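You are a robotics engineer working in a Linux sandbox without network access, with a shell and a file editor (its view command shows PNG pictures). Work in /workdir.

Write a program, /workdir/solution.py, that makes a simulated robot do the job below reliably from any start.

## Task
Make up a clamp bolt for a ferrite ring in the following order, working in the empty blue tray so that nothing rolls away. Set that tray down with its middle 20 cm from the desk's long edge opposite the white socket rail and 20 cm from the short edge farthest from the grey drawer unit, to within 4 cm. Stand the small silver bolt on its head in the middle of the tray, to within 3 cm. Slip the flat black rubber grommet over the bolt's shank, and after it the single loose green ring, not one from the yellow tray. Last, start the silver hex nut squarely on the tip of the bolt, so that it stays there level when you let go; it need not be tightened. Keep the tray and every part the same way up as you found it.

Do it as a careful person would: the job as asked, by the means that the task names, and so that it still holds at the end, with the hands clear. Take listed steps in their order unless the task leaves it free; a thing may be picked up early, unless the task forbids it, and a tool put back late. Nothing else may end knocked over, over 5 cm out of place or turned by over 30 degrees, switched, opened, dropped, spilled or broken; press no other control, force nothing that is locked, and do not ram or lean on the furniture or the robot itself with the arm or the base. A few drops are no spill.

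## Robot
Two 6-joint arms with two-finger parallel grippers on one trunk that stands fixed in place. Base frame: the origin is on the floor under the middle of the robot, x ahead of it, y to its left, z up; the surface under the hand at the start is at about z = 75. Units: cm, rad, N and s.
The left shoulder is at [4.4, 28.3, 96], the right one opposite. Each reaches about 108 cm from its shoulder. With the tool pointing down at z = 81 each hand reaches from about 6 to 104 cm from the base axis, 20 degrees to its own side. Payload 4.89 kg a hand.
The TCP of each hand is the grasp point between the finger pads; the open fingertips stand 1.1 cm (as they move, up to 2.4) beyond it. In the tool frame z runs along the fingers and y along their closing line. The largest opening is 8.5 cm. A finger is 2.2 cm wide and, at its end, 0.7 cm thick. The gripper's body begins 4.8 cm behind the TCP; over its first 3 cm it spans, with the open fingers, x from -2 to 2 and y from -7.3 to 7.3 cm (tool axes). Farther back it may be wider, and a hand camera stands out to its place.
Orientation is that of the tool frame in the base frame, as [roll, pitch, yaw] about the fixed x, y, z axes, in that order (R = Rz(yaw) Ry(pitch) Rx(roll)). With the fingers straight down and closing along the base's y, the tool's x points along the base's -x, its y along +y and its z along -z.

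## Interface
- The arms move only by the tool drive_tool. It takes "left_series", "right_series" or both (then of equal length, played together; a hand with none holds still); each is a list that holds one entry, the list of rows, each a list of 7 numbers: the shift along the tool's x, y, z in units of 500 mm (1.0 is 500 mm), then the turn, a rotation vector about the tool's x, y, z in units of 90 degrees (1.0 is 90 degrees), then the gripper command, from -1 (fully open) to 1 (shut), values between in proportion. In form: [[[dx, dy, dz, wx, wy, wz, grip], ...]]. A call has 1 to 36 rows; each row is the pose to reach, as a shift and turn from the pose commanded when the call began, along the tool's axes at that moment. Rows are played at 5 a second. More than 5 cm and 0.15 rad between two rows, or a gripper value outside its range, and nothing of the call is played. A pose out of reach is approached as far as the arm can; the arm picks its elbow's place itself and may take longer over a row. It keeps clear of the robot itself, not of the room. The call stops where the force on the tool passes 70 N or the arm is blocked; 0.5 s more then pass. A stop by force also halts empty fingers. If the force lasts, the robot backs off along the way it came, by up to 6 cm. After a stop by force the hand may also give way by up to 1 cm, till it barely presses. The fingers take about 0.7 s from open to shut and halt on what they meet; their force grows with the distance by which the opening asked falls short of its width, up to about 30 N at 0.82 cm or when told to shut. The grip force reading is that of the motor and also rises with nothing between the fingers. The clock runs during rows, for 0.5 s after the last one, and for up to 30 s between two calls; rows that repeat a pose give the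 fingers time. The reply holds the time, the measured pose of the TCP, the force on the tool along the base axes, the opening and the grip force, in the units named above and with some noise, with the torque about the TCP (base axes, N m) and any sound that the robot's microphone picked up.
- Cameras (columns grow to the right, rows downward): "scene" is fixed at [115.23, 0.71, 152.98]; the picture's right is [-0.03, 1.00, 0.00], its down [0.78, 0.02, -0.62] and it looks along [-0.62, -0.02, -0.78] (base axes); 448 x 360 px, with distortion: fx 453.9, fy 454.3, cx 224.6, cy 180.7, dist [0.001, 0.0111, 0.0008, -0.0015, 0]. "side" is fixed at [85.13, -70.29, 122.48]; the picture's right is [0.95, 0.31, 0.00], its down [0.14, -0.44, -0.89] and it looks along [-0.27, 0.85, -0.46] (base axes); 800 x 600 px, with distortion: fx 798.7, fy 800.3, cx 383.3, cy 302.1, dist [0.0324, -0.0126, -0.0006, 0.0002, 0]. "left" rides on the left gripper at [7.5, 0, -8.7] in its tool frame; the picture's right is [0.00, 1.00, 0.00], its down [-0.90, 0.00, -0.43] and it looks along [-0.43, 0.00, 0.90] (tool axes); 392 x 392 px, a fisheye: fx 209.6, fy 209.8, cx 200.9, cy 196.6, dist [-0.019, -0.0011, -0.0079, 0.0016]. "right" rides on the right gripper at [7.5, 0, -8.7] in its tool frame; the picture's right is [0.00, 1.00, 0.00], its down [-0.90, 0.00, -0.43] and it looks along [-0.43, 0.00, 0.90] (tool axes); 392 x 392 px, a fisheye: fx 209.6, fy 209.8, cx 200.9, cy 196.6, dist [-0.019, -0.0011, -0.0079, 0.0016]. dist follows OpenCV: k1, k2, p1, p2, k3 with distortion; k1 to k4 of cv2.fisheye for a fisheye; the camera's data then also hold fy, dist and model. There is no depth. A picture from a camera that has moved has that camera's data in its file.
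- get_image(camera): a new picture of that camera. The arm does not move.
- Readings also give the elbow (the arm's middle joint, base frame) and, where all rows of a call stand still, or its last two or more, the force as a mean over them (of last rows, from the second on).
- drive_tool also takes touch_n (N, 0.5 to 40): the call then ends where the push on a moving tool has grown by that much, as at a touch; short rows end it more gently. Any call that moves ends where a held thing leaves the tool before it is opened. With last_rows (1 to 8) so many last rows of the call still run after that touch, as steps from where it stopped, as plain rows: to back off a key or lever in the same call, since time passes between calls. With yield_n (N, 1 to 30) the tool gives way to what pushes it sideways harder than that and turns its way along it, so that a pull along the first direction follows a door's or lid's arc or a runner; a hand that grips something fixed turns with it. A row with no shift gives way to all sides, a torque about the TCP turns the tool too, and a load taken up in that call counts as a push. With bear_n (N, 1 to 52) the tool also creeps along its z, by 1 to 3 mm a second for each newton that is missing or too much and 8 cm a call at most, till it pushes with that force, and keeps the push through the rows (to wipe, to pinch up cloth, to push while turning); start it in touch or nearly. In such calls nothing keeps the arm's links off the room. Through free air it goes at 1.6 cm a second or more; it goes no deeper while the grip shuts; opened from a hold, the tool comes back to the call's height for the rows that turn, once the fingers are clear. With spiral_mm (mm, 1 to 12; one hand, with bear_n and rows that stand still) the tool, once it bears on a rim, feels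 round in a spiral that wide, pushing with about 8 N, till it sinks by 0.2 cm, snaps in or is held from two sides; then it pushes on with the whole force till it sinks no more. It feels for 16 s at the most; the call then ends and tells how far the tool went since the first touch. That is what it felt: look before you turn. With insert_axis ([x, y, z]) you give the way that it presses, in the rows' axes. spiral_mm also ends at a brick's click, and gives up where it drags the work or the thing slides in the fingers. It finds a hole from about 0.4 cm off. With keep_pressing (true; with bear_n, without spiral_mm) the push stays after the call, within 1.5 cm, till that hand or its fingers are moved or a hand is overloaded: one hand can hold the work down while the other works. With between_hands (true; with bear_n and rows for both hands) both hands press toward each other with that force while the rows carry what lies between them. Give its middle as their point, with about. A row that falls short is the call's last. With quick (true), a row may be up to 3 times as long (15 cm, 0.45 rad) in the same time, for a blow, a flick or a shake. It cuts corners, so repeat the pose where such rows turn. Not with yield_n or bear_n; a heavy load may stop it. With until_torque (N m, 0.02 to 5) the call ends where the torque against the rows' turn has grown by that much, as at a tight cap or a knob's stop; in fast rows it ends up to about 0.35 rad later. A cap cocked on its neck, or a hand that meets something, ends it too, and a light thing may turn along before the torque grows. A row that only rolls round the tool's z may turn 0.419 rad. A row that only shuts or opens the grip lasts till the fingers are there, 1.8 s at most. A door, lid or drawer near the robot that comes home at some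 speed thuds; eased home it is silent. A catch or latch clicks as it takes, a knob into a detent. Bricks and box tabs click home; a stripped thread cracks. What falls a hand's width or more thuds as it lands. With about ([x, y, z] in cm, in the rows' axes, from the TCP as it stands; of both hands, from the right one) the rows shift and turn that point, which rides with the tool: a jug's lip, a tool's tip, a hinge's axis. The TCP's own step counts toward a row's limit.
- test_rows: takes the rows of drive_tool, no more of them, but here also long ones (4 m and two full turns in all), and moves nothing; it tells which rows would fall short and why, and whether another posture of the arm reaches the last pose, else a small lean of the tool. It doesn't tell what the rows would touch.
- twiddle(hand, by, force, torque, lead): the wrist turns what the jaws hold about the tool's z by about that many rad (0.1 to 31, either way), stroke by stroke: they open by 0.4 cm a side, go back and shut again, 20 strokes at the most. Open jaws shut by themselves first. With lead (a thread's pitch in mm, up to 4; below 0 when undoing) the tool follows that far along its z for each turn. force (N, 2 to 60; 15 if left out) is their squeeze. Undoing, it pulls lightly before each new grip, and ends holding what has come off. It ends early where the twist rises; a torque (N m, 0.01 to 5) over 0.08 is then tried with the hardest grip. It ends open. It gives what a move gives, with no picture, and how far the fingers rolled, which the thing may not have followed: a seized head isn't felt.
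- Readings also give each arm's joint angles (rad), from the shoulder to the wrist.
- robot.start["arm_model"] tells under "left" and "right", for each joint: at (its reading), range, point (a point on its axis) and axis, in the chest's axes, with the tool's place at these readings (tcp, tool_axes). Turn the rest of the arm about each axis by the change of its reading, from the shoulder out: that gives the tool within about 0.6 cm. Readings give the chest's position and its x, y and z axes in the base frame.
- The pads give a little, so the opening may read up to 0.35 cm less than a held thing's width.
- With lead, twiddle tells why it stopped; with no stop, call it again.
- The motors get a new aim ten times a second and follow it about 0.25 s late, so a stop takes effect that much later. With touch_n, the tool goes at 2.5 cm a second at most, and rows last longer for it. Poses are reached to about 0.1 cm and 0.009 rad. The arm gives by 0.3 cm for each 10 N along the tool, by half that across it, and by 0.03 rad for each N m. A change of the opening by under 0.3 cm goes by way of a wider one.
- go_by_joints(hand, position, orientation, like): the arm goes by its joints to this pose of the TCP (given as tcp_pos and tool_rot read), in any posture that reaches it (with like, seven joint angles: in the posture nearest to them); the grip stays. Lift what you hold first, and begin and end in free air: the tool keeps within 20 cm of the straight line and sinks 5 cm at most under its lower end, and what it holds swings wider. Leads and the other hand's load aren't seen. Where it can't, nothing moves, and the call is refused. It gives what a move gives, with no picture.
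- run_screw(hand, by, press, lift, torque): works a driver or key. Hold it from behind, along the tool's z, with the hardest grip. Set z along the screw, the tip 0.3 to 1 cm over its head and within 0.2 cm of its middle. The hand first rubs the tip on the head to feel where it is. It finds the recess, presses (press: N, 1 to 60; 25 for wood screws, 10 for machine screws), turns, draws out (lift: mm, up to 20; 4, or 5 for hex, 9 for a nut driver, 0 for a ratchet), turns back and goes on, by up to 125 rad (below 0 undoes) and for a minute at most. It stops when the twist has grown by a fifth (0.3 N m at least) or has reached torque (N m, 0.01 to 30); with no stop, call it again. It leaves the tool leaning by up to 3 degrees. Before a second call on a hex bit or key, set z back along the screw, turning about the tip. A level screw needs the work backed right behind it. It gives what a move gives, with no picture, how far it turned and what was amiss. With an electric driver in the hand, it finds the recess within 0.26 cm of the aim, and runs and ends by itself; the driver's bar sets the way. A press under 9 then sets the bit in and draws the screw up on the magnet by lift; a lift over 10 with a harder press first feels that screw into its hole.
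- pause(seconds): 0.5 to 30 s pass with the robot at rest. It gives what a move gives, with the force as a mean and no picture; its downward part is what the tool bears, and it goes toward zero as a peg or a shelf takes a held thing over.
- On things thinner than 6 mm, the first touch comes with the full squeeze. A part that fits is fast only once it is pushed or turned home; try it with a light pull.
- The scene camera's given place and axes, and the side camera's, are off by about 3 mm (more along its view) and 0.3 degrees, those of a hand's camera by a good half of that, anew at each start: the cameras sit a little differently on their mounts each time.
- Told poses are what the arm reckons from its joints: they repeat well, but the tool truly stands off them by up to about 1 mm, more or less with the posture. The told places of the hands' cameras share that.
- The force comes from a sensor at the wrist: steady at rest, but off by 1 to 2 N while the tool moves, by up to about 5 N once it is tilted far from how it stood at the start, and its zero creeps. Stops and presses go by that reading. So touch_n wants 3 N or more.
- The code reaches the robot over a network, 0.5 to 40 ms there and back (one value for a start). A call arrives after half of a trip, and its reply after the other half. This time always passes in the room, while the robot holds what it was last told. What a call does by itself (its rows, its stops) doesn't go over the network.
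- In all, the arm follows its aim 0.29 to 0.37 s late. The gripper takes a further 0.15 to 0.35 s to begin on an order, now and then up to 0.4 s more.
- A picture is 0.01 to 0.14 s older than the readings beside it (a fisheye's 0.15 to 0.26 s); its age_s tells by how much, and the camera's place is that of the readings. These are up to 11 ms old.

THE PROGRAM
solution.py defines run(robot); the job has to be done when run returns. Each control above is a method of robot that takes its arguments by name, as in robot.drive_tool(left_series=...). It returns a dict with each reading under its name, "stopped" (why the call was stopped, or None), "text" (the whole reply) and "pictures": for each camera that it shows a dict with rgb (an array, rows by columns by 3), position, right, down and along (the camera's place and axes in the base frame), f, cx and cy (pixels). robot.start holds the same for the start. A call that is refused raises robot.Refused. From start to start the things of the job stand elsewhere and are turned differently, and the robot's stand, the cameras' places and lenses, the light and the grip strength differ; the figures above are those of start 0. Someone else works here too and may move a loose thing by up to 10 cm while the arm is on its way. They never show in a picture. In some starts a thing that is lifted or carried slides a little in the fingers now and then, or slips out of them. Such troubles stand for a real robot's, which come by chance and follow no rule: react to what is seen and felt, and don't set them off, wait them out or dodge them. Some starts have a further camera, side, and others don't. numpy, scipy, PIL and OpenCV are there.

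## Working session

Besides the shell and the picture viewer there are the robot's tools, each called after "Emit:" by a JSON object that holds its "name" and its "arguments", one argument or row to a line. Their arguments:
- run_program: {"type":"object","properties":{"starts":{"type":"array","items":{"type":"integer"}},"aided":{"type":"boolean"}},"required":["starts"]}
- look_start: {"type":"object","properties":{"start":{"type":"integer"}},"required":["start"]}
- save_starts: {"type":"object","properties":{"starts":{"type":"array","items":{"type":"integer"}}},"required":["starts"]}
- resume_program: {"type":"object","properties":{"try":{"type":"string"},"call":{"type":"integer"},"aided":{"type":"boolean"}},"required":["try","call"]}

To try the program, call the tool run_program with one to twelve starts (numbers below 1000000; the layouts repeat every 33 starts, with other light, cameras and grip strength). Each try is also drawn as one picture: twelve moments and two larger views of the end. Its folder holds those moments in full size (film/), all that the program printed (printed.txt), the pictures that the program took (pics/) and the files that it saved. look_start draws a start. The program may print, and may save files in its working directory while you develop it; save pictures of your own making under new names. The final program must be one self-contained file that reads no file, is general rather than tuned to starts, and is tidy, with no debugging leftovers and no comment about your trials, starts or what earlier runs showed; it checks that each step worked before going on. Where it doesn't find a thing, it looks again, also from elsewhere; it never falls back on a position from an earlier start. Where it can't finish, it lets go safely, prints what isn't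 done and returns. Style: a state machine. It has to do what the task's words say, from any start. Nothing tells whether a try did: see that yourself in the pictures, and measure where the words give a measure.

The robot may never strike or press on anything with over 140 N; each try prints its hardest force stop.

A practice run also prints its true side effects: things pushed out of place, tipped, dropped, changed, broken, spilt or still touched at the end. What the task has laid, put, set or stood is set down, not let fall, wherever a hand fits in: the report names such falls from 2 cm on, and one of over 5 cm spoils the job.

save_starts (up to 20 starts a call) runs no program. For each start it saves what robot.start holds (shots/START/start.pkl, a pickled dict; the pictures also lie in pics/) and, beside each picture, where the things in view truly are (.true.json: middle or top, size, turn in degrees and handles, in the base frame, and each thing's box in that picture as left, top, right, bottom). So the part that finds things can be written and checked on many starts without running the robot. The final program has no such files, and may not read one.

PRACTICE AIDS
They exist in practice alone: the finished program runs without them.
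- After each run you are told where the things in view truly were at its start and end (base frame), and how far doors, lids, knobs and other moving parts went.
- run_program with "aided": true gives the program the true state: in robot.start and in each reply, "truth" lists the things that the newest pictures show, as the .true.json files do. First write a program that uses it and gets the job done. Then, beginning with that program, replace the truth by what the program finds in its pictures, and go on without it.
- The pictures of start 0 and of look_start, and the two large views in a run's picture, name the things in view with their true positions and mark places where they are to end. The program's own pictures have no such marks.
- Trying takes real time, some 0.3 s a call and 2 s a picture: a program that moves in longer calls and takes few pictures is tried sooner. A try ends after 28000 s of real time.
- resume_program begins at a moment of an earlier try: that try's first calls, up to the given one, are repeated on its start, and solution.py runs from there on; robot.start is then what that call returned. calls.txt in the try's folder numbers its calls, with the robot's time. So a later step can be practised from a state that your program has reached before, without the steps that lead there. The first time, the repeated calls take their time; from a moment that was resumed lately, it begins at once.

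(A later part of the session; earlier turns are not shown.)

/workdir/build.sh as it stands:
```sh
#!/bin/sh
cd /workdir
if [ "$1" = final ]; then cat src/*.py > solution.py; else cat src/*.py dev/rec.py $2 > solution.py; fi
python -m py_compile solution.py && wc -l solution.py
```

```bash
cd /workdir
rm -rf /tmp/src_032; cp -r src /tmp/src_032; ./build.sh dev
```

```text
1457 solution.py
```

Emit:
{"name": "run_program", "arguments": {
  "starts": [208,211,214,216,217,218,219,220,221,222],
  "aided": true
}}

```text
start 208: the program ran to its end; ended at 606 s after 223 calls; force stops 0; side effects: none; picture: runs/032_start208/film.png
truly, at the start (base frame, cm): blue board tray middle [84.3, 20.8, 76.1], turned 86.0 degrees; M6 bolt middle [94.7, 3.1, 76.0], turned -45.0 degrees; blue board tray top [84.3, 20.8, 75.2], turned 86.0 degrees; rubber grommet middle [94.9, -10.2, 75.2], turned 180.0 degrees; green ferrite ring middle [73.7, 8.6, 75.5], turned -11.0 degrees; M6 nut middle [58.8, -27.5, 75.2], turned -37.0 degrees; green plug middle [83.6, -35.4, 75.3], turned -98.0 degrees; gate transformer board middle [83.8, -44.4, 76.4], turned 40.0 degrees; transformer wire middle [85.6, -39.5, 75.3]; transformer wire middle [85.9, -39.4, 75.3]; blue plug middle [83.3, -48.8, 76.0], turned -131.0 degrees; driver dust cap middle [88.3, -37.3, 75.8], turned -43.0 degrees; driver board middle [90.9, -35.0, 76.0], turned 47.0 degrees; red pulse box middle [89.5, -49.1, 76.1], turned 45.0 degrees; power bridge board middle [95.4, -40.5, 77.8], turned 45.0 degrees; pulse box dust cap middle [93.0, -48.1, 76.2], turned 135.0 degrees
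truly, at the end (base frame, cm): blue board tray middle [63.0, -7.2, 76.1], turned -4.0 degrees; desk top top [120.2, 21.2, 75.0], turned -135.0 degrees; M6 bolt middle [63.2, -6.8, 76.2], turned -76.0 degrees; blue board tray top [63.0, -7.2, 75.2], turned -4.0 degrees; rubber grommet middle [63.2, -6.8, 75.9], turned 169.0 degrees; green ferrite ring middle [63.2, -6.8, 76.6], turned -30.0 degrees; M6 nut middle [63.2, -6.8, 77.5], turned 20.0 degrees; blue plug middle [83.3, -48.8, 76.0], turned -131.0 degrees
truly, parts that move: bench supply voltage knob turns from 0 (shut) to 270 (open) degrees: 0 at the start, 0 to 0 on the way, 0 at the end; bench supply current limit knob turns from 0 (shut) to 270 (open) degrees: 135 at the start, 135 to 135 on the way, 135 at the end; bench supply power button slides from 0 (shut) to 2 (open) mm: -0 at the start, -0 to -0 on the way, -0 at the end; kit tester function knob turns from 0 (shut) to 270 (open) degrees: 0 at the start, 0 to 0 on the way, 0 at the end; yellow-ringed fibre plug's bayonet sleeve turns from 90 (shut) to 0 (open) degrees: 0 at the start, 0 to 0 on the way, 0 at the end; pulse rate knob turns from 0 (shut) to 270 (open) degrees: 0 at the start, 0 to 0 on the way, 0 at the end
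b(63.2,-6.8,76.2) g(63.2,-6.8,75.9) n(63.2,-6.8,77.5) r(63.2,-6.8,76.6) t(63.0,-7.2,76.1) calls 223 pics 45 cpu 30

start 211: the program ran to its end; ended at 734 s after 283 calls; force stops 0; side effects: none; picture: runs/032_start211/film.png
truly, at the start (base frame, cm): blue board tray middle [71.1, 13.4, 76.1], turned -9.0 degrees; M6 bolt middle [84.4, -0.8, 76.0], turned 49.0 degrees; blue board tray top [71.1, 13.4, 75.2], turned -9.0 degrees; rubber grommet middle [99.6, 21.9, 75.2], turned 176.0 degrees; green ferrite ring middle [83.4, 7.3, 75.5], turned -100.0 degrees; M6 nut middle [84.1, -12.2, 75.2], turned -92.0 degrees; green plug middle [83.6, -35.4, 75.3], turned -98.0 degrees; transformer wire middle [85.6, -39.5, 75.3]; transformer wire middle [85.9, -39.5, 75.3]; driver dust cap middle [88.3, -37.3, 75.8], turned -43.0 degrees; gate transformer board middle [83.8, -44.4, 76.4], turned 40.0 degrees; driver board middle [90.8, -35.0, 76.0], turned 47.0 degrees
truly, at the end (base frame, cm): blue board tray middle [63.6, -6.7, 76.1], turned 1.0 degrees; desk top top [120.2, 21.2, 75.0], turned -135.0 degrees; M6 bolt middle [63.5, -6.5, 76.2], turned 41.0 degrees; blue board tray top [63.6, -6.7, 75.2], turned 1.0 degrees; rubber grommet middle [63.6, -6.5, 75.9], turned -180.0 degrees; green ferrite ring middle [63.5, -6.5, 76.6], turned -141.0 degrees; M6 nut middle [63.5, -6.5, 77.5], turned -160.0 degrees
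truly, parts that move: bench supply current limit knob turns from 0 (shut) to 270 (open) degrees: 135 at the start, 135 to 135 on the way, 135 at the end; bench supply voltage knob turns from 0 (shut) to 270 (open) degrees: 0 at the start, 0 to 0 on the way, 0 at the end; bench supply power button slides from 0 (shut) to 2 (open) mm: -0 at the start, -0 to -0 on the way, -0 at the end; yellow-ringed fibre plug's bayonet sleeve turns from 90 (shut) to 0 (open) degrees: 0 at the start, 0 to 0 on the way, 0 at the end
b(63.5,-6.5,76.2) g(63.6,-6.5,75.9) n(63.5,-6.5,77.5) r(63.5,-6.5,76.6) t(63.6,-6.7,76.1) calls 283 pics 54 cpu 34

start 214: the program ran to its end; ended at 741 s after 284 calls; force stops 0; side effects: none; picture: runs/032_start214/film.png
truly, at the start (base frame, cm): blue board tray middle [73.0, 17.1, 76.1], turned -101.0 degrees; M6 bolt middle [89.4, 27.0, 76.0], turned -75.0 degrees; blue board tray top [73.0, 17.1, 75.2], turned -101.0 degrees; rubber grommet middle [91.9, 3.5, 75.2], turned -175.0 degrees; green ferrite ring middle [90.9, -13.3, 75.5], turned 172.0 degrees; M6 nut middle [80.5, -22.8, 75.2], turned -27.0 degrees
truly, at the end (base frame, cm): blue board tray middle [66.7, -2.7, 76.1], turned 72.0 degrees; M6 bolt middle [66.7, -2.6, 76.2], turned -98.0 degrees; blue board tray top [66.7, -2.7, 75.2], turned 72.0 degrees; rubber grommet middle [66.7, -2.6, 75.9], turned 128.0 degrees; green ferrite ring middle [66.7, -2.6, 76.6], turned -168.0 degrees; M6 nut middle [66.6, -2.6, 77.5], turned 80.0 degrees
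truly, parts that move: bench supply voltage knob turns from 0 (shut) to 270 (open) degrees: 0 at the start, 0 to 0 on the way, 0 at the end; bench supply current limit knob turns from 0 (shut) to 270 (open) degrees: 135 at the start, 135 to 135 on the way, 135 at the end; bench supply power button slides from 0 (shut) to 2 (open) mm: -0 at the start, -0 to -0 on the way, -0 at the end; kit tester function knob turns from 0 (shut) to 270 (open) degrees: 0 at the start, 0 to 0 on the way, 0 at the end; pulse rate knob turns from 0 (shut) to 270 (open) degrees: 0 at the start, 0 to 0 on the way, 0 at the end
[33] SET_TRAY: the tray is no longer where it was
SLIDE [48 108s] SLIDE tray [-4.37  4.52  3.  ] tilt 0 w 0.0
[48] SET_TRAY: the load slipped out of the fingers
b(66.7,-2.6,76.2) g(66.7,-2.6,75.9) n(66.6,-2.6,77.5) r(66.7,-2.6,76.6) t(66.7,-2.7,76.1) calls 284 pics 56 cpu 37

start 216: the program ran to its end; ended at 739 s after 281 calls; force stops 0; side effects: none; picture: runs/032_start216/film.png
truly, at the start (base frame, cm): blue board tray middle [89.1, 18.4, 76.1], turned -121.0 degrees; desk top top [116.7, 17.7, 75.0], turned -135.0 degrees; M6 bolt middle [84.5, 5.7, 76.0], turned -39.0 degrees; blue board tray top [89.1, 18.4, 75.2], turned -121.0 degrees; rubber grommet middle [71.8, 6.0, 75.2], turned 122.0 degrees; green ferrite ring middle [61.0, 10.9, 75.5], turned 78.0 degrees; M6 nut middle [92.4, -12.8, 75.2], turned -107.0 degrees; green plug middle [80.0, -38.9, 75.3], turned -98.0 degrees; driver board middle [87.3, -38.5, 76.0], turned 47.0 degrees; transformer wire middle [82.1, -43.1, 75.3]; transformer wire middle [82.3, -43.0, 75.3]; 4A gate lead plug middle [91.5, -35.3, 75.3], turned -155.0 degrees; gate transformer board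 middle [80.3, -47.9, 76.4], turned 40.0 degrees; 3A gate lead plug middle [92.8, -35.9, 75.3], turned -178.0 degrees; power bridge board middle [91.9, -44.1, 77.8], turned 45.0 degrees; 2A gate lead plug middle [94.4, -34.7, 75.3], turned 7.0 degrees
truly, at the end (base frame, cm): blue board tray middle [60.0, -10.4, 76.1], turned -41.0 degrees; desk top top [116.7, 17.7, 75.0], turned -135.0 degrees; M6 bolt middle [60.1, -10.3, 76.2], turned -66.0 degrees; blue board tray top [60.0, -10.4, 75.2], turned -41.0 degrees; rubber grommet middle [60.0, -10.3, 75.9], turned 145.0 degrees; green ferrite ring middle [60.1, -10.3, 76.6], turned 66.0 degrees; M6 nut middle [60.1, -10.3, 77.5], turned -109.0 degrees; gate transformer board middle [80.3, -47.9, 76.4], turned 40.0 degrees; green plug middle [80.0, -38.9, 75.3], turned -98.0 degrees; transformer wire middle [82.1, -43.1, 75.3]; transformer wire middle [82.3, -43.0, 75.3]
truly, parts that move: bench supply voltage knob turns from 0 (shut) to 270 (open) degrees: 0 at the start, 0 to 0 on the way, 0 at the end; bench supply current limit knob turns from 0 (shut) to 270 (open) degrees: 135 at the start, 135 to 135 on the way, 135 at the end; bench supply power button slides from 0 (shut) to 2 (open) mm: -0 at the start, -0 to -0 on the way, -0 at the end; kit tester function knob turns from 0 (shut) to 270 (open) degrees: 0 at the start, 0 to 0 on the way, 0 at the end; yellow-ringed fibre plug's bayonet sleeve turns from 90 (shut) to 0 (open) degrees: 0 at the start, 0 to 0 on the way, 0 at the end; pulse rate knob turns from 0 (shut) to 270 (open) degrees: 0 at the start, 0 to 0 on the way, 0 at the end
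[39] SET_TRAY: the tray is no longer where it was
[53] SET_TRAY: the load slipped out of the fingers
SLIDE [93 217s] SLIDE bolt [-2.94  4.32  3.26] tilt 0 w 0.0
[93] STAND_BOLT: the load slipped out of the fingers
b(60.1,-10.3,76.2) g(60.0,-10.3,75.9) n(60.1,-10.3,77.5) r(60.1,-10.3,76.6) t(60.0,-10.4,76.1) calls 281 pics 64 cpu 45

start 217: the program ran to its end; ended at 631 s after 238 calls; force stops 0; side effects: none; picture: runs/032_start217/film.png
truly, at the start (base frame, cm): blue board tray middle [84.2, 16.6, 76.1], turned 170.0 degrees; desk top top [120.2, 21.2, 75.0], turned -135.0 degrees; M6 bolt middle [76.7, -23.0, 76.0], turned 36.0 degrees; blue board tray top [84.2, 16.6, 75.2], turned 170.0 degrees; rubber grommet middle [88.8, 29.0, 75.2], turned -178.0 degrees; green ferrite ring middle [68.9, -32.4, 75.5], turned -111.0 degrees; M6 nut middle [88.5, -15.3, 75.2], turned -62.0 degrees; green plug middle [83.6, -35.4, 75.3], turned -98.0 degrees; transformer wire middle [85.6, -39.5, 75.3]; transformer wire middle [85.9, -39.4, 75.3]; driver dust cap middle [88.3, -37.3, 75.8], turned -43.0 degrees; gate transformer board middle [83.8, -44.4, 76.4], turned 40.0 degrees; driver board middle [90.9, -35.0, 76.0], turned 47.0 degrees; brass spacer middle [84.9, -8.5, 75.5], turned -135.0 degrees; pulse rate knob middle [86.5, -49.9, 76.2], turned to 0.0 degrees (shut 0.0, open 270.0); 4A gate lead plug middle [95.1, -31.7, 75.3], turned -155.0 degrees
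truly, at the end (base frame, cm): blue board tray middle [63.6, -6.6, 76.1], turned 180.0 degrees; desk top top [120.2, 21.2, 75.0], turned -135.0 degrees; M6 bolt middle [63.6, -6.2, 76.2], turned 44.0 degrees; blue board tray top [63.6, -6.6, 75.2], turned 180.0 degrees; rubber grommet middle [63.6, -6.2, 75.9], turned 95.0 degrees; green ferrite ring middle [63.6, -6.1, 76.6], turned -92.0 degrees; M6 nut middle [63.6, -6.1, 77.5], turned 20.0 degrees
truly, parts that move: pulse rate knob turns from 0 (shut) to 270 (open) degrees: 0 at the start, 0 to 0 on the way, 0 at the end; bench supply voltage knob turns from 0 (shut) to 270 (open) degrees: 0 at the start, 0 to 0 on the way, 0 at the end; bench supply current limit knob turns from 0 (shut) to 270 (open) degrees: 135 at the start, 135 to 135 on the way, 135 at the end; bench supply power button slides from 0 (shut) to 2 (open) mm: -0 at the start, -0 to -0 on the way, -0 at the end; yellow-ringed fibre plug's bayonet sleeve turns from 90 (shut) to 0 (open) degrees: 0 at the start, 0 to 0 on the way, 0 at the end; pulse width knob turns from 0 (shut) to 270 (open) degrees: 0 at the start, 0 to 0 on the way, 0 at the end
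b(63.6,-6.2,76.2) g(63.6,-6.2,75.9) n(63.6,-6.1,77.5) r(63.6,-6.1,76.6) t(63.6,-6.6,76.1) calls 238 pics 45 cpu 31

start 218: the program ran to its end; ended at 2362 s after 978 calls; force stops 0; side effects: none; picture: runs/032_start218/film.png
truly, at the start (base frame, cm): blue board tray middle [86.6, 30.9, 76.1], turned 63.0 degrees; desk top top [120.2, 21.2, 75.0], turned -135.0 degrees; M6 bolt middle [63.3, 10.4, 76.0], turned 95.0 degrees; blue board tray top [86.6, 30.9, 75.2], turned 63.0 degrees; rubber grommet middle [96.0, 20.2, 75.2], turned 135.0 degrees; green ferrite ring middle [76.9, 5.7, 75.5], turned -99.0 degrees; M6 nut middle [88.9, -29.9, 75.2], turned -83.0 degrees; green plug middle [83.6, -35.4, 75.3], turned -98.0 degrees; brass spacer middle [83.8, -9.5, 75.5], turned -135.0 degrees; transformer wire middle [85.6, -39.5, 75.3]; transformer wire middle [85.9, -39.4, 75.3]; driver dust cap middle [88.3, -37.3, 75.8], turned -43.0 degrees; gate transformer board middle [83.8, -44.4, 76.4], turned 40.0 degrees; driver board middle [90.9, -35.0, 76.0], turned 47.0 degrees
truly, at the end (base frame, cm): blue board tray middle [63.5, -6.6, 76.1], turned 3.0 degrees; desk top top [120.2, 21.2, 75.0], turned -135.0 degrees; M6 bolt middle [63.7, -6.8, 76.2], turned 79.0 degrees; blue board tray top [63.5, -6.6, 75.2], turned 3.0 degrees; rubber grommet middle [63.7, -6.8, 75.9], turned 159.0 degrees; green ferrite ring middle [63.7, -6.8, 76.6], turned -129.0 degrees; M6 nut middle [63.6, -6.9, 77.5], turned -90.0 degrees
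truly, parts that move: bench supply voltage knob turns from 0 (shut) to 270 (open) degrees: 0 at the start, 0 to 0 on the way, 0 at the end; bench supply current limit knob turns from 0 (shut) to 270 (open) degrees: 135 at the start, 135 to 135 on the way, 135 at the end; bench supply power button slides from 0 (shut) to 2 (open) mm: -0 at the start, -0 to -0 on the way, -0 at the end; yellow-ringed fibre plug's bayonet sleeve turns from 90 (shut) to 0 (open) degrees: 0 at the start, 0 to 0 on the way, 0 at the end; pulse rate knob turns from 0 (shut) to 270 (open) degrees: 0 at the start, 0 to 0 on the way, 0 at the end; kit tester function knob turns from 0 (shut) to 270 (open) degrees: 0 at the start, 0 to 0 on the way, 0 at the end; kit tester power button slides from 0 (shut) to 2 (open) mm: -0 at the start, -0 to -0 on the way, -0 at the end
[282] START_NUT: the nut is nowhere to be seen
[384] START_NUT: the nut is nowhere to be seen
[488] START_NUT: the nut is nowhere to be seen
[593] START_NUT: the nut is nowhere to be seen
[702] START_NUT: the nut is nowhere to be seen
[803] START_NUT: the nut is nowhere to be seen
b(63.7,-6.8,76.2) g(63.7,-6.8,75.9) n(63.6,-6.9,77.5) r(63.7,-6.8,76.6) t(63.5,-6.6,76.1) calls 978 pics 346 cpu 232

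start 219: the program ran to its end; ended at 631 s after 242 calls; force stops 0; side effects: none; picture: runs/032_start219/film.png
truly, at the start (base frame, cm): blue board tray middle [102.4, 32.5, 76.1], turned 8.0 degrees; desk top top [127.3, 21.2, 75.0], turned -135.0 degrees; M6 bolt middle [91.1, 21.9, 76.0], turned 119.0 degrees; blue board tray top [102.4, 32.5, 75.2], turned 8.0 degrees; rubber grommet middle [95.7, -4.2, 75.2], turned -172.0 degrees; green ferrite ring middle [88.2, -13.0, 75.5], turned 22.0 degrees; M6 nut middle [78.3, -28.8, 75.2], turned 145.0 degrees; green plug middle [90.6, -35.4, 75.3], turned -98.0 degrees; gate transformer board middle [90.9, -44.4, 76.4], turned 40.0 degrees; transformer wire middle [92.7, -39.5, 75.3]; transformer wire middle [93.0, -39.4, 75.3]; blue plug middle [90.3, -48.8, 76.0], turned -131.0 degrees; driver board middle [97.9, -35.0, 76.0], turned 47.0 degrees; red pulse box middle [96.6, -49.1, 76.1], turned 45.0 degrees; power bridge board middle [102.5, -40.5, 77.8], turned 45.0 degrees; brass spacer middle [93.5, -6.9, 75.5], turned -135.0 degrees
truly, at the end (base frame, cm): blue board tray middle [70.7, -7.5, 76.1], turned -12.0 degrees; desk top top [127.3, 21.2, 75.0], turned -135.0 degrees; M6 bolt middle [70.8, -7.7, 76.2], turned 95.0 degrees; blue board tray top [70.7, -7.5, 75.2], turned -12.0 degrees; rubber grommet middle [70.8, -7.7, 75.9], turned -55.0 degrees; green ferrite ring middle [70.9, -7.7, 76.6], turned 22.0 degrees; M6 nut middle [70.8, -7.7, 77.5], turned 80.0 degrees
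truly, parts that move: bench supply voltage knob turns from 0 (shut) to 270 (open) degrees: 0 at the start, 0 to 0 on the way, 0 at the end; bench supply current limit knob turns from 0 (shut) to 270 (open) degrees: 135 at the start, 135 to 135 on the way, 135 at the end; bench supply power button slides from 0 (shut) to 2 (open) mm: -0 at the start, -0 to -0 on the way, -0 at the end; kit tester function knob turns from 0 (shut) to 270 (open) degrees: 0 at the start, 0 to 0 on the way, 0 at the end; pulse rate knob turns from 0 (shut) to 270 (open) degrees: 0 at the start, 0 to 0 on the way, 0 at the end; pulse width knob turns from 0 (shut) to 270 (open) degrees: 0 at the start, 0 to 0 on the way, 0 at the end
b(70.8,-7.7,76.2) g(70.8,-7.7,75.9) n(70.8,-7.7,77.5) r(70.9,-7.7,76.6) t(70.7,-7.5,76.1) calls 242 pics 44 cpu 30

start 220: the program ran to its end; ended at 626 s after 254 calls; force stops 0; side effects: none; picture: runs/032_start220/film.png
truly, at the start (base frame, cm): blue board tray middle [86.2, 28.5, 76.1], turned 132.0 degrees; desk top top [120.2, 21.2, 75.0], turned -135.0 degrees; M6 bolt middle [82.9, 18.4, 76.0], turned -131.0 degrees; blue board tray top [86.2, 28.5, 75.2], turned 132.0 degrees; rubber grommet middle [81.8, -0.4, 75.2], turned -74.0 degrees; green ferrite ring middle [74.2, 0.8, 75.5], turned -134.0 degrees; M6 nut middle [70.4, 2.1, 75.2], turned -101.0 degrees; driver dust cap middle [88.3, -37.3, 75.8], turned -43.0 degrees; transformer wire middle [85.9, -39.5, 75.3]; driver board middle [90.8, -35.0, 76.0], turned 47.0 degrees; gate transformer board middle [83.8, -44.4, 76.4], turned 40.0 degrees; 4A gate lead plug middle [95.1, -31.8, 75.3], turned -155.0 degrees; 3A gate lead plug middle [96.4, -32.3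, 75.3], turned -178.0 degrees; power bridge board middle [95.4, -40.6, 77.8], turned 45.0 degrees; 2A gate lead plug middle [98.0, -31.1, 75.3], turned 7.0 degrees; number 4 gate lead middle [99.9, -23.5, 75.2]
truly, at the end (base frame, cm): blue board tray middle [63.5, -6.9, 76.1], turned 142.0 degrees; desk top top [120.2, 21.2, 75.0], turned -135.0 degrees; M6 bolt middle [63.5, -7.0, 76.2], turned -147.0 degrees; blue board tray top [63.5, -6.9, 75.2], turned 142.0 degrees; rubber grommet middle [63.5, -7.0, 75.9], turned -114.0 degrees; green ferrite ring middle [63.5, -7.1, 76.6], turned -54.0 degrees; M6 nut middle [63.5, -7.1, 77.5], turned -160.0 degrees
truly, parts that move: bench supply voltage knob turns from 0 (shut) to 270 (open) degrees: 0 at the start, 0 to 0 on the way, 0 at the end; bench supply power button slides from 0 (shut) to 2 (open) mm: -0 at the start, -0 to -0 on the way, -0 at the end; bench supply current limit knob turns from 0 (shut) to 270 (open) degrees: 135 at the start, 135 to 135 on the way, 135 at the end; pulse rate knob turns from 0 (shut) to 270 (open) degrees: 0 at the start, 0 to 0 on the way, 0 at the end; kit tester function knob turns from 0 (shut) to 270 (open) degrees: 0 at the start, 0 to 0 on the way, 0 at the end
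b(63.5,-7.0,76.2) g(63.5,-7.0,75.9) n(63.5,-7.1,77.5) r(63.5,-7.1,76.6) t(63.5,-6.9,76.1) calls 254 pics 55 cpu 35

start 221: the program ran to its end; ended at 628 s after 231 calls; force stops 0; side effects: none; picture: runs/032_start221/film.png
truly, at the start (base frame, cm): blue board tray middle [80.0, 23.5, 76.1], turned 44.0 degrees; desk top top [113.1, 21.2, 75.0], turned -135.0 degrees; M6 bolt middle [75.7, -21.1, 76.0], turned -71.0 degrees; blue board tray top [80.0, 23.5, 75.2], turned 44.0 degrees; rubber grommet middle [89.2, 8.6, 75.2], turned -174.0 degrees; green ferrite ring middle [81.7, -21.6, 75.5], turned -90.0 degrees; M6 nut middle [44.1, -15.4, 75.2], turned -173.0 degrees; green plug middle [76.5, -35.4, 75.3], turned -98.0 degrees; gate transformer board middle [76.8, -44.4, 76.4], turned 40.0 degrees; transformer wire middle [78.5, -39.5, 75.3]; transformer wire middle [78.8, -39.4, 75.3]; blue plug middle [76.2, -48.8, 76.0], turned -131.0 degrees; driver board middle [83.8, -35.0, 76.0], turned 47.0 degrees; red pulse box middle [82.5, -49.2, 76.1], turned 45.0 degrees; power bridge board middle [88.3, -40.5, 77.8], turned 45.0 degrees; pulse box dust cap middle [85.9, -48.1, 76.2], turned 135.0 degrees
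truly, at the end (base frame, cm): blue board tray middle [57.2, -7.5, 76.1], turned 4.0 degrees; desk top top [113.1, 21.2, 75.0], turned -135.0 degrees; M6 bolt middle [57.4, -7.7, 76.2], turned -53.0 degrees; blue board tray top [57.2, -7.5, 75.2], turned 4.0 degrees; rubber grommet middle [57.4, -7.7, 75.9], turned 135.0 degrees; green ferrite ring middle [57.5, -7.7, 76.6], turned -81.0 degrees; M6 nut middle [57.4, -7.7, 77.5], turned -100.0 degrees; blue plug middle [76.2, -48.8, 76.0], turned -131.0 degrees; gate transformer board middle [76.8, -44.4, 76.4], turned 40.0 degrees; green plug middle [76.5, -35.4, 75.3], turned -98.0 degrees; transformer wire middle [78.5, -39.5, 75.3]; transformer wire middle [78.8, -39.4, 75.3]; red pulse box middle [82.5, -49.2, 76.1], turned 45.0 degrees; feedback sense lead middle [82.7, -53.0, 75.5]; overcurrent sense lead middle [82.8, -52.6, 75.5]
truly, parts that move: pulse rate knob turns from 0 (shut) to 270 (open) degrees: 0 at the start, 0 to 0 on the way, 0 at the end; bench supply voltage knob turns from 0 (shut) to 270 (open) degrees: 0 at the start, 0 to 0 on the way, 0 at the end; bench supply current limit knob turns from 0 (shut) to 270 (open) degrees: 135 at the start, 135 to 135 on the way, 135 at the end; bench supply power button slides from 0 (shut) to 2 (open) mm: -0 at the start, -0 to -0 on the way, -0 at the end; kit tester function knob turns from 0 (shut) to 270 (open) degrees: 0 at the start, 0 to 0 on the way, 0 at the end; yellow-ringed fibre plug's bayonet sleeve turns from 90 (shut) to 0 (open) degrees: 0 at the start, 0 to 0 on the way, 0 at the end
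b(57.4,-7.7,76.2) g(57.4,-7.7,75.9) n(57.4,-7.7,77.5) r(57.5,-7.7,76.6) t(57.2,-7.5,76.1) calls 231 pics 47 cpu 33

start 222: the program ran to its end; ended at 1827 s after 719 calls; force stops 0; side effects: bridge tipped; bridge was pushed out of place; picture: runs/032_start222/film.png
truly, at the start (base frame, cm): blue board tray middle [95.3, 42.3, 76.1], turned -86.0 degrees; M6 bolt middle [98.8, 22.9, 76.0], turned -16.0 degrees; blue board tray top [95.3, 42.3, 75.2], turned -86.0 degrees; rubber grommet middle [86.7, 18.1, 75.2], turned -144.0 degrees; green ferrite ring middle [69.8, 20.0, 75.5], turned -30.0 degrees; M6 nut middle [78.2, -13.3, 75.2], turned -109.0 degrees
truly, at the end (base frame, cm): blue board tray middle [66.9, -3.1, 76.1], turned -146.0 degrees; M6 bolt middle [67.2, -3.3, 76.2], turned -3.0 degrees; blue board tray top [66.9, -3.1, 75.2], turned -146.0 degrees; rubber grommet middle [70.9, 2.2, 76.1], turned -61.0 degrees; green ferrite ring middle [69.8, 20.0, 75.5], turned -30.0 degrees; M6 nut middle [78.2, -13.3, 75.2], turned -109.0 degrees
truly, parts that move: bench supply voltage knob turns from 0 (shut) to 270 (open) degrees: 0 at the start, 0 to 0 on the way, 0 at the end; bench supply current limit knob turns from 0 (shut) to 270 (open) degrees: 135 at the start, 135 to 135 on the way, 135 at the end; bench supply power button slides from 0 (shut) to 2 (open) mm: -0 at the start, -0 to -0 on the way, -0 at the end; kit tester function knob turns from 0 (shut) to 270 (open) degrees: 0 at the start, 0 to 0 on the way, 0 at the end; pulse box power button slides from 0 (shut) to 2 (open) mm: -0 at the start, -0 to -0 on the way, -0 at the end; yellow-ringed fibre plug's bayonet sleeve turns from 90 (shut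) to 0 (open) degrees: 0 at the start, 0 to 0 on the way, -0 at the end; pulse width knob turns from 0 (shut) to 270 (open) degrees: 0 at the start, 0 to 0 on the way, 0 at the end; pulse rate knob turns from 0 (shut) to 270 (open) degrees: 0 at the start, 0 to 0 on the way, 0 at the end
SLIDE [37 95s] SLIDE tray [-0.02  0.05  1.36] tilt 3 w 0.2
SLIDE [62 161s] SLIDE bolt [-0.67 -5.3   3.05] tilt 0 w 0.0
[62] STAND_BOLT: the load slipped out of the fingers
SLIDE [106 279s] SLIDE grommet [-3.96  3.02  1.82] tilt 90 w 1.0
[106] ADD_GROMMET: the load slipped out of the fingers
[187] ADD_GROMMET: the grommet is nowhere to be seen
[233] ADD_GROMMET: the right arm did not get there: out of reach
[235] LET_GO: the right arm did not get there: out of reach
[254] ADD_GROMMET: the grommet is no longer where it was
[357] ADD_GROMMET: the grommet is nowhere to be seen
[462] ADD_GROMMET: the grommet is nowhere to be seen
[478] ADD_GROMMET: the grommet is no longer where it was
[575] ADD_GROMMET: the grommet is nowhere to be seen
[630] ADD_GROMMET: the grommet is nowhere to be seen
[708] ADD_GROMMET: the grommet is nowhere to be seen
[717] Giving up at ADD_GROMMET.
[719] Not done: grommet, ring, nut
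b(67.2,-3.3,76.2) g(70.9,2.2,76.1,T90) n(78.2,-13.3,75.2) r(69.8,20.0,75.5) t(66.9,-3.1,76.1) calls 719 pics 252 cpu 165
```

```bash
cd /workdir
awk -F'[][ ]' '($2>=92 && $2<=108) || ($2>=226 && $2<=256)' runs/032_start222/trace.txt | sed -E 's/locate\/look_closely\/look_at/lk/; s/ n\(78.*//' | cut -c1-1300; grep -c STOP runs/032_start222/trace.txt
```

```text
[92 238s]   #24 inspect/find_stack/opposite_views bolt(67.11,-3.35) m0.91
[92 238s]   #24 inspect/find_stack/opposite_views bolt(67.11,-3.35) grommet(67.13,-3.36) m0.78
[92 238s]   #24 inspect/find_stack/opposite_views bolt(67.12,-3.24) m0.82
[92 238s]   #24 inspect/find_stack/opposite_views bolt(67.17,-3.26) grommet(67.04,-3.19) m0.85
[92 238s] read_stack b[ 0.09 -0.08]m0.82 par [0.01 0.11] axis [67.02 -3.21] bias [0. 0. 0.]
[92 238s] inspect () -> ADD_GROMMET b(67.2,-3.3,76.2) g(86.7,18.1,75.2)
[96 251s]   #25 lk grommet(86.59,17.93) m0.86
[96 251s]   #25 lk nut(86.36,17.83) m0.74
[96 251s]   #25 lk spacer(86.68,17.83) m0.70
[96 251s] locate ('grommet',) grommet [86.59 17.93] m0.85
[99 254s]   #26 mount/pick/measure grommet(86.59,17.91) m0.91
[101 263s] lower left 0.05 at [86.57 17.86 77.43] F[-0.3, -0.3, 1.0] h-0.00 t0.00
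[104 271s] close True w1.56 gf35.1
[104 271s] pick grommet left h0.00 t0.00 al0.0 turns1 -> [86.59 17.93] b(67.2,-3.3,76.2) g(86.6,17.9,75.3,T2)
[106 279s] SLIDE grommet [-3.96  3.02  1.82] tilt 90 w 1.0
[106 279s] STOP stopped in row 25 (left hand): the held thing left the tool; the commanded pose is now the measured one w: [0.12, -37.07, 137.79] left joints allow a turn about the tool's z of: [3.491, -2.443] chest position: [-0.01, 0.01, 96.0] chest axes: [[1.0, -0.0001, 0.0], [0.0001, 1.0, 0.0], [0.0, 0.0, 1.0]] stopped in row 25 (left hand): the held thing left the tool; the commanded pose is now the measured one
[106 279s] PRINT ADD_GROMMET: the load slipped out of the fingers
[108 283s] let_go () -> INSPECT b(67.2,-3.3,76.2) g(70.9,2.2,76.1,T90)
[231 573s]   #75 lk spacer(68.51,4.84) m0.50
[233 581s] MOVEFAIL right Pose(pos=array([ 94.59714414, -42.36372452,  83.036     ]), heading=np.float64(-2.7924519392633758), tilt=np.float64(-0.19970003300883238)) Pose(pos=array([ 94.62163448, -42.3524636 ,  80.17911138]), heading=np.float64(3.490658503988659), tilt=np.float64(-0.2)) 0.5281000545966035 [ 94.61 -42.12  81.18] time: 581.1 left_tcp_pos: [44.96, 52.5, 98.02] left_tool_rot: [3.138, 0.0, -3.14] left_contact_force: [0.6, 0.5, 0.2] left_mean force: [0.54, 0.41, 0.18] left_torque: [-0.08, 0.09, -0.01] left_width: 8.52 left_gripper_force: 0.0 left_joint angles: [-0.599, -0.187, 0.0, 2.166, 1.981, 1.574, -0.597] left_elbow: [-0.09, 37.01, 137.8] right_tcp_pos: [94.61, -42.12, 81.18] right_tool_rot: [-3.119, -0.211, 0.349] right_contact_force: [-2.8, 4.7, 17.0] right_mean force: [-2.59, 4.77, 16.24] right_torque: [0.73, 0.2, 0.13] right_width: 8.69 right_gripper_force: 3.0 right_joint angles: [-0.188, 1.044, 0.0, 0.901, 2.114, 1.443, 2.613] right_elbow: [42.2, -48.2, 117.4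] right joints allow a turn about the tool's z of: [0.349, -5.585] chest position: [-0.05, 0.04, 96.0] chest axes: [[1.0, 0.0, 0.0006], [0.0, 1.0, -0.0003], [-0.0006, 0.0003, 1.0]]
[233 581s] PRINT ADD_GROMMET: the right arm did not get there: out of reach
[235 585s] MOVEFAIL right Pose(pos=array([ 94.613, -42.123,  81.18 ]), heading=np.float64(-2.7878601274235058), tilt=np.float64(-0.2110522765493682)) Pose(pos=array([ 94.613, -42.123,  84.58 ]), heading=np.float64(-2.7878601274235058), tilt=np.float64(-0.2110522765493682)) 0.5295217303642017 [ 94.58 -42.29  83.57] time: 585.2 left_tcp_pos: [45.01, 52.46, 98.01] left_tool_rot: [3.138, -0.002, -3.14] left_contact_force: [-0.1, 0.7, 1.0] left_mean force: [-0.08, 0.58, 0.86] left_torque: [-0.12, -0.01, -0.01] left_width: 8.52 left_gripper_force: 0.2 left_joint angles: [-0.599, -0.187, 0.0, 2.166, 1.981, 1.574, -0.597] left_elbow: [-0.09, 37.01, 137.8] right_tcp_pos: [94.58, -42.29, 83.57] right_tool_rot: [3.121, -0.201, 0.353] right_contact_force: [0.3, 0.1, -0.4] right_mean force: [0.31, 0.1, -0.21] right_torque: [-0.01, 0.03, -0.01] right_width: 8.52 right_gripper_force: 0.0 right_joint angles: [-0.178, 1.012, 0.0, 0.899, 2.094, 1.489, 2.621] right_elbow: [41.59, -47.69, 118.5] right joints allow a turn about the tool's z of: [0.349, -5.585] chest position: [0.0, 0.01, 96.0] chest axes: [[1.0, 0.0, 0.0], [0.0, 1.0, 0.0], [0.0, 0.0, 1.0]]
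[235 585s] PRINT LET_GO: the right arm did not get there: out of reach
[237 589s] let_go () -> INSPECT b(67.2,-3.3,76.2) g(70.9,2.2,76.1,T90)
[245 612s]   #78 inspect/find_stack/opposite_views bolt(67.09,-3.28) m0.87
[245 612s]   #78 inspect/find_stack/opposite_views bolt(67.13,-3.29) grommet(67.04,-3.23) m0.86
[245 612s]   #78 inspect/find_stack/opposite_views bolt(67.12,-3.32) m0.93
[245 612s]   #78 inspect/find_stack/opposite_views bolt(67.12,-3.32) grommet(67.14,-3.35) m0.80
[245 612s] read_stack b[ 0.04 -0.04]m0.87 par [ 0.02 -0.04] axis [67.07 -3.26] bias [-0.02 -0.05 -0.  ]
[245 612s] inspect () -> ADD_GROMMET b(67.2,-3.3,76.2) g(70.9,2.2,76.1,T90)
[250 623s]   #80 lk grommet(71.21,2.28) m0.69
[250 623s] locate ('grommet',) grommet [71.21  2.28] m0.55
[254 635s]   #81 mount/pick/measure grommet(70.87,2.19) m0.55
[254 635s] PRINT ADD_GROMMET: the grommet is no longer where it was
[256 640s] let_go () -> INSPECT b(67.2,-3.3,76.2) g(70.9,2.2,76.1,T90)
2
```

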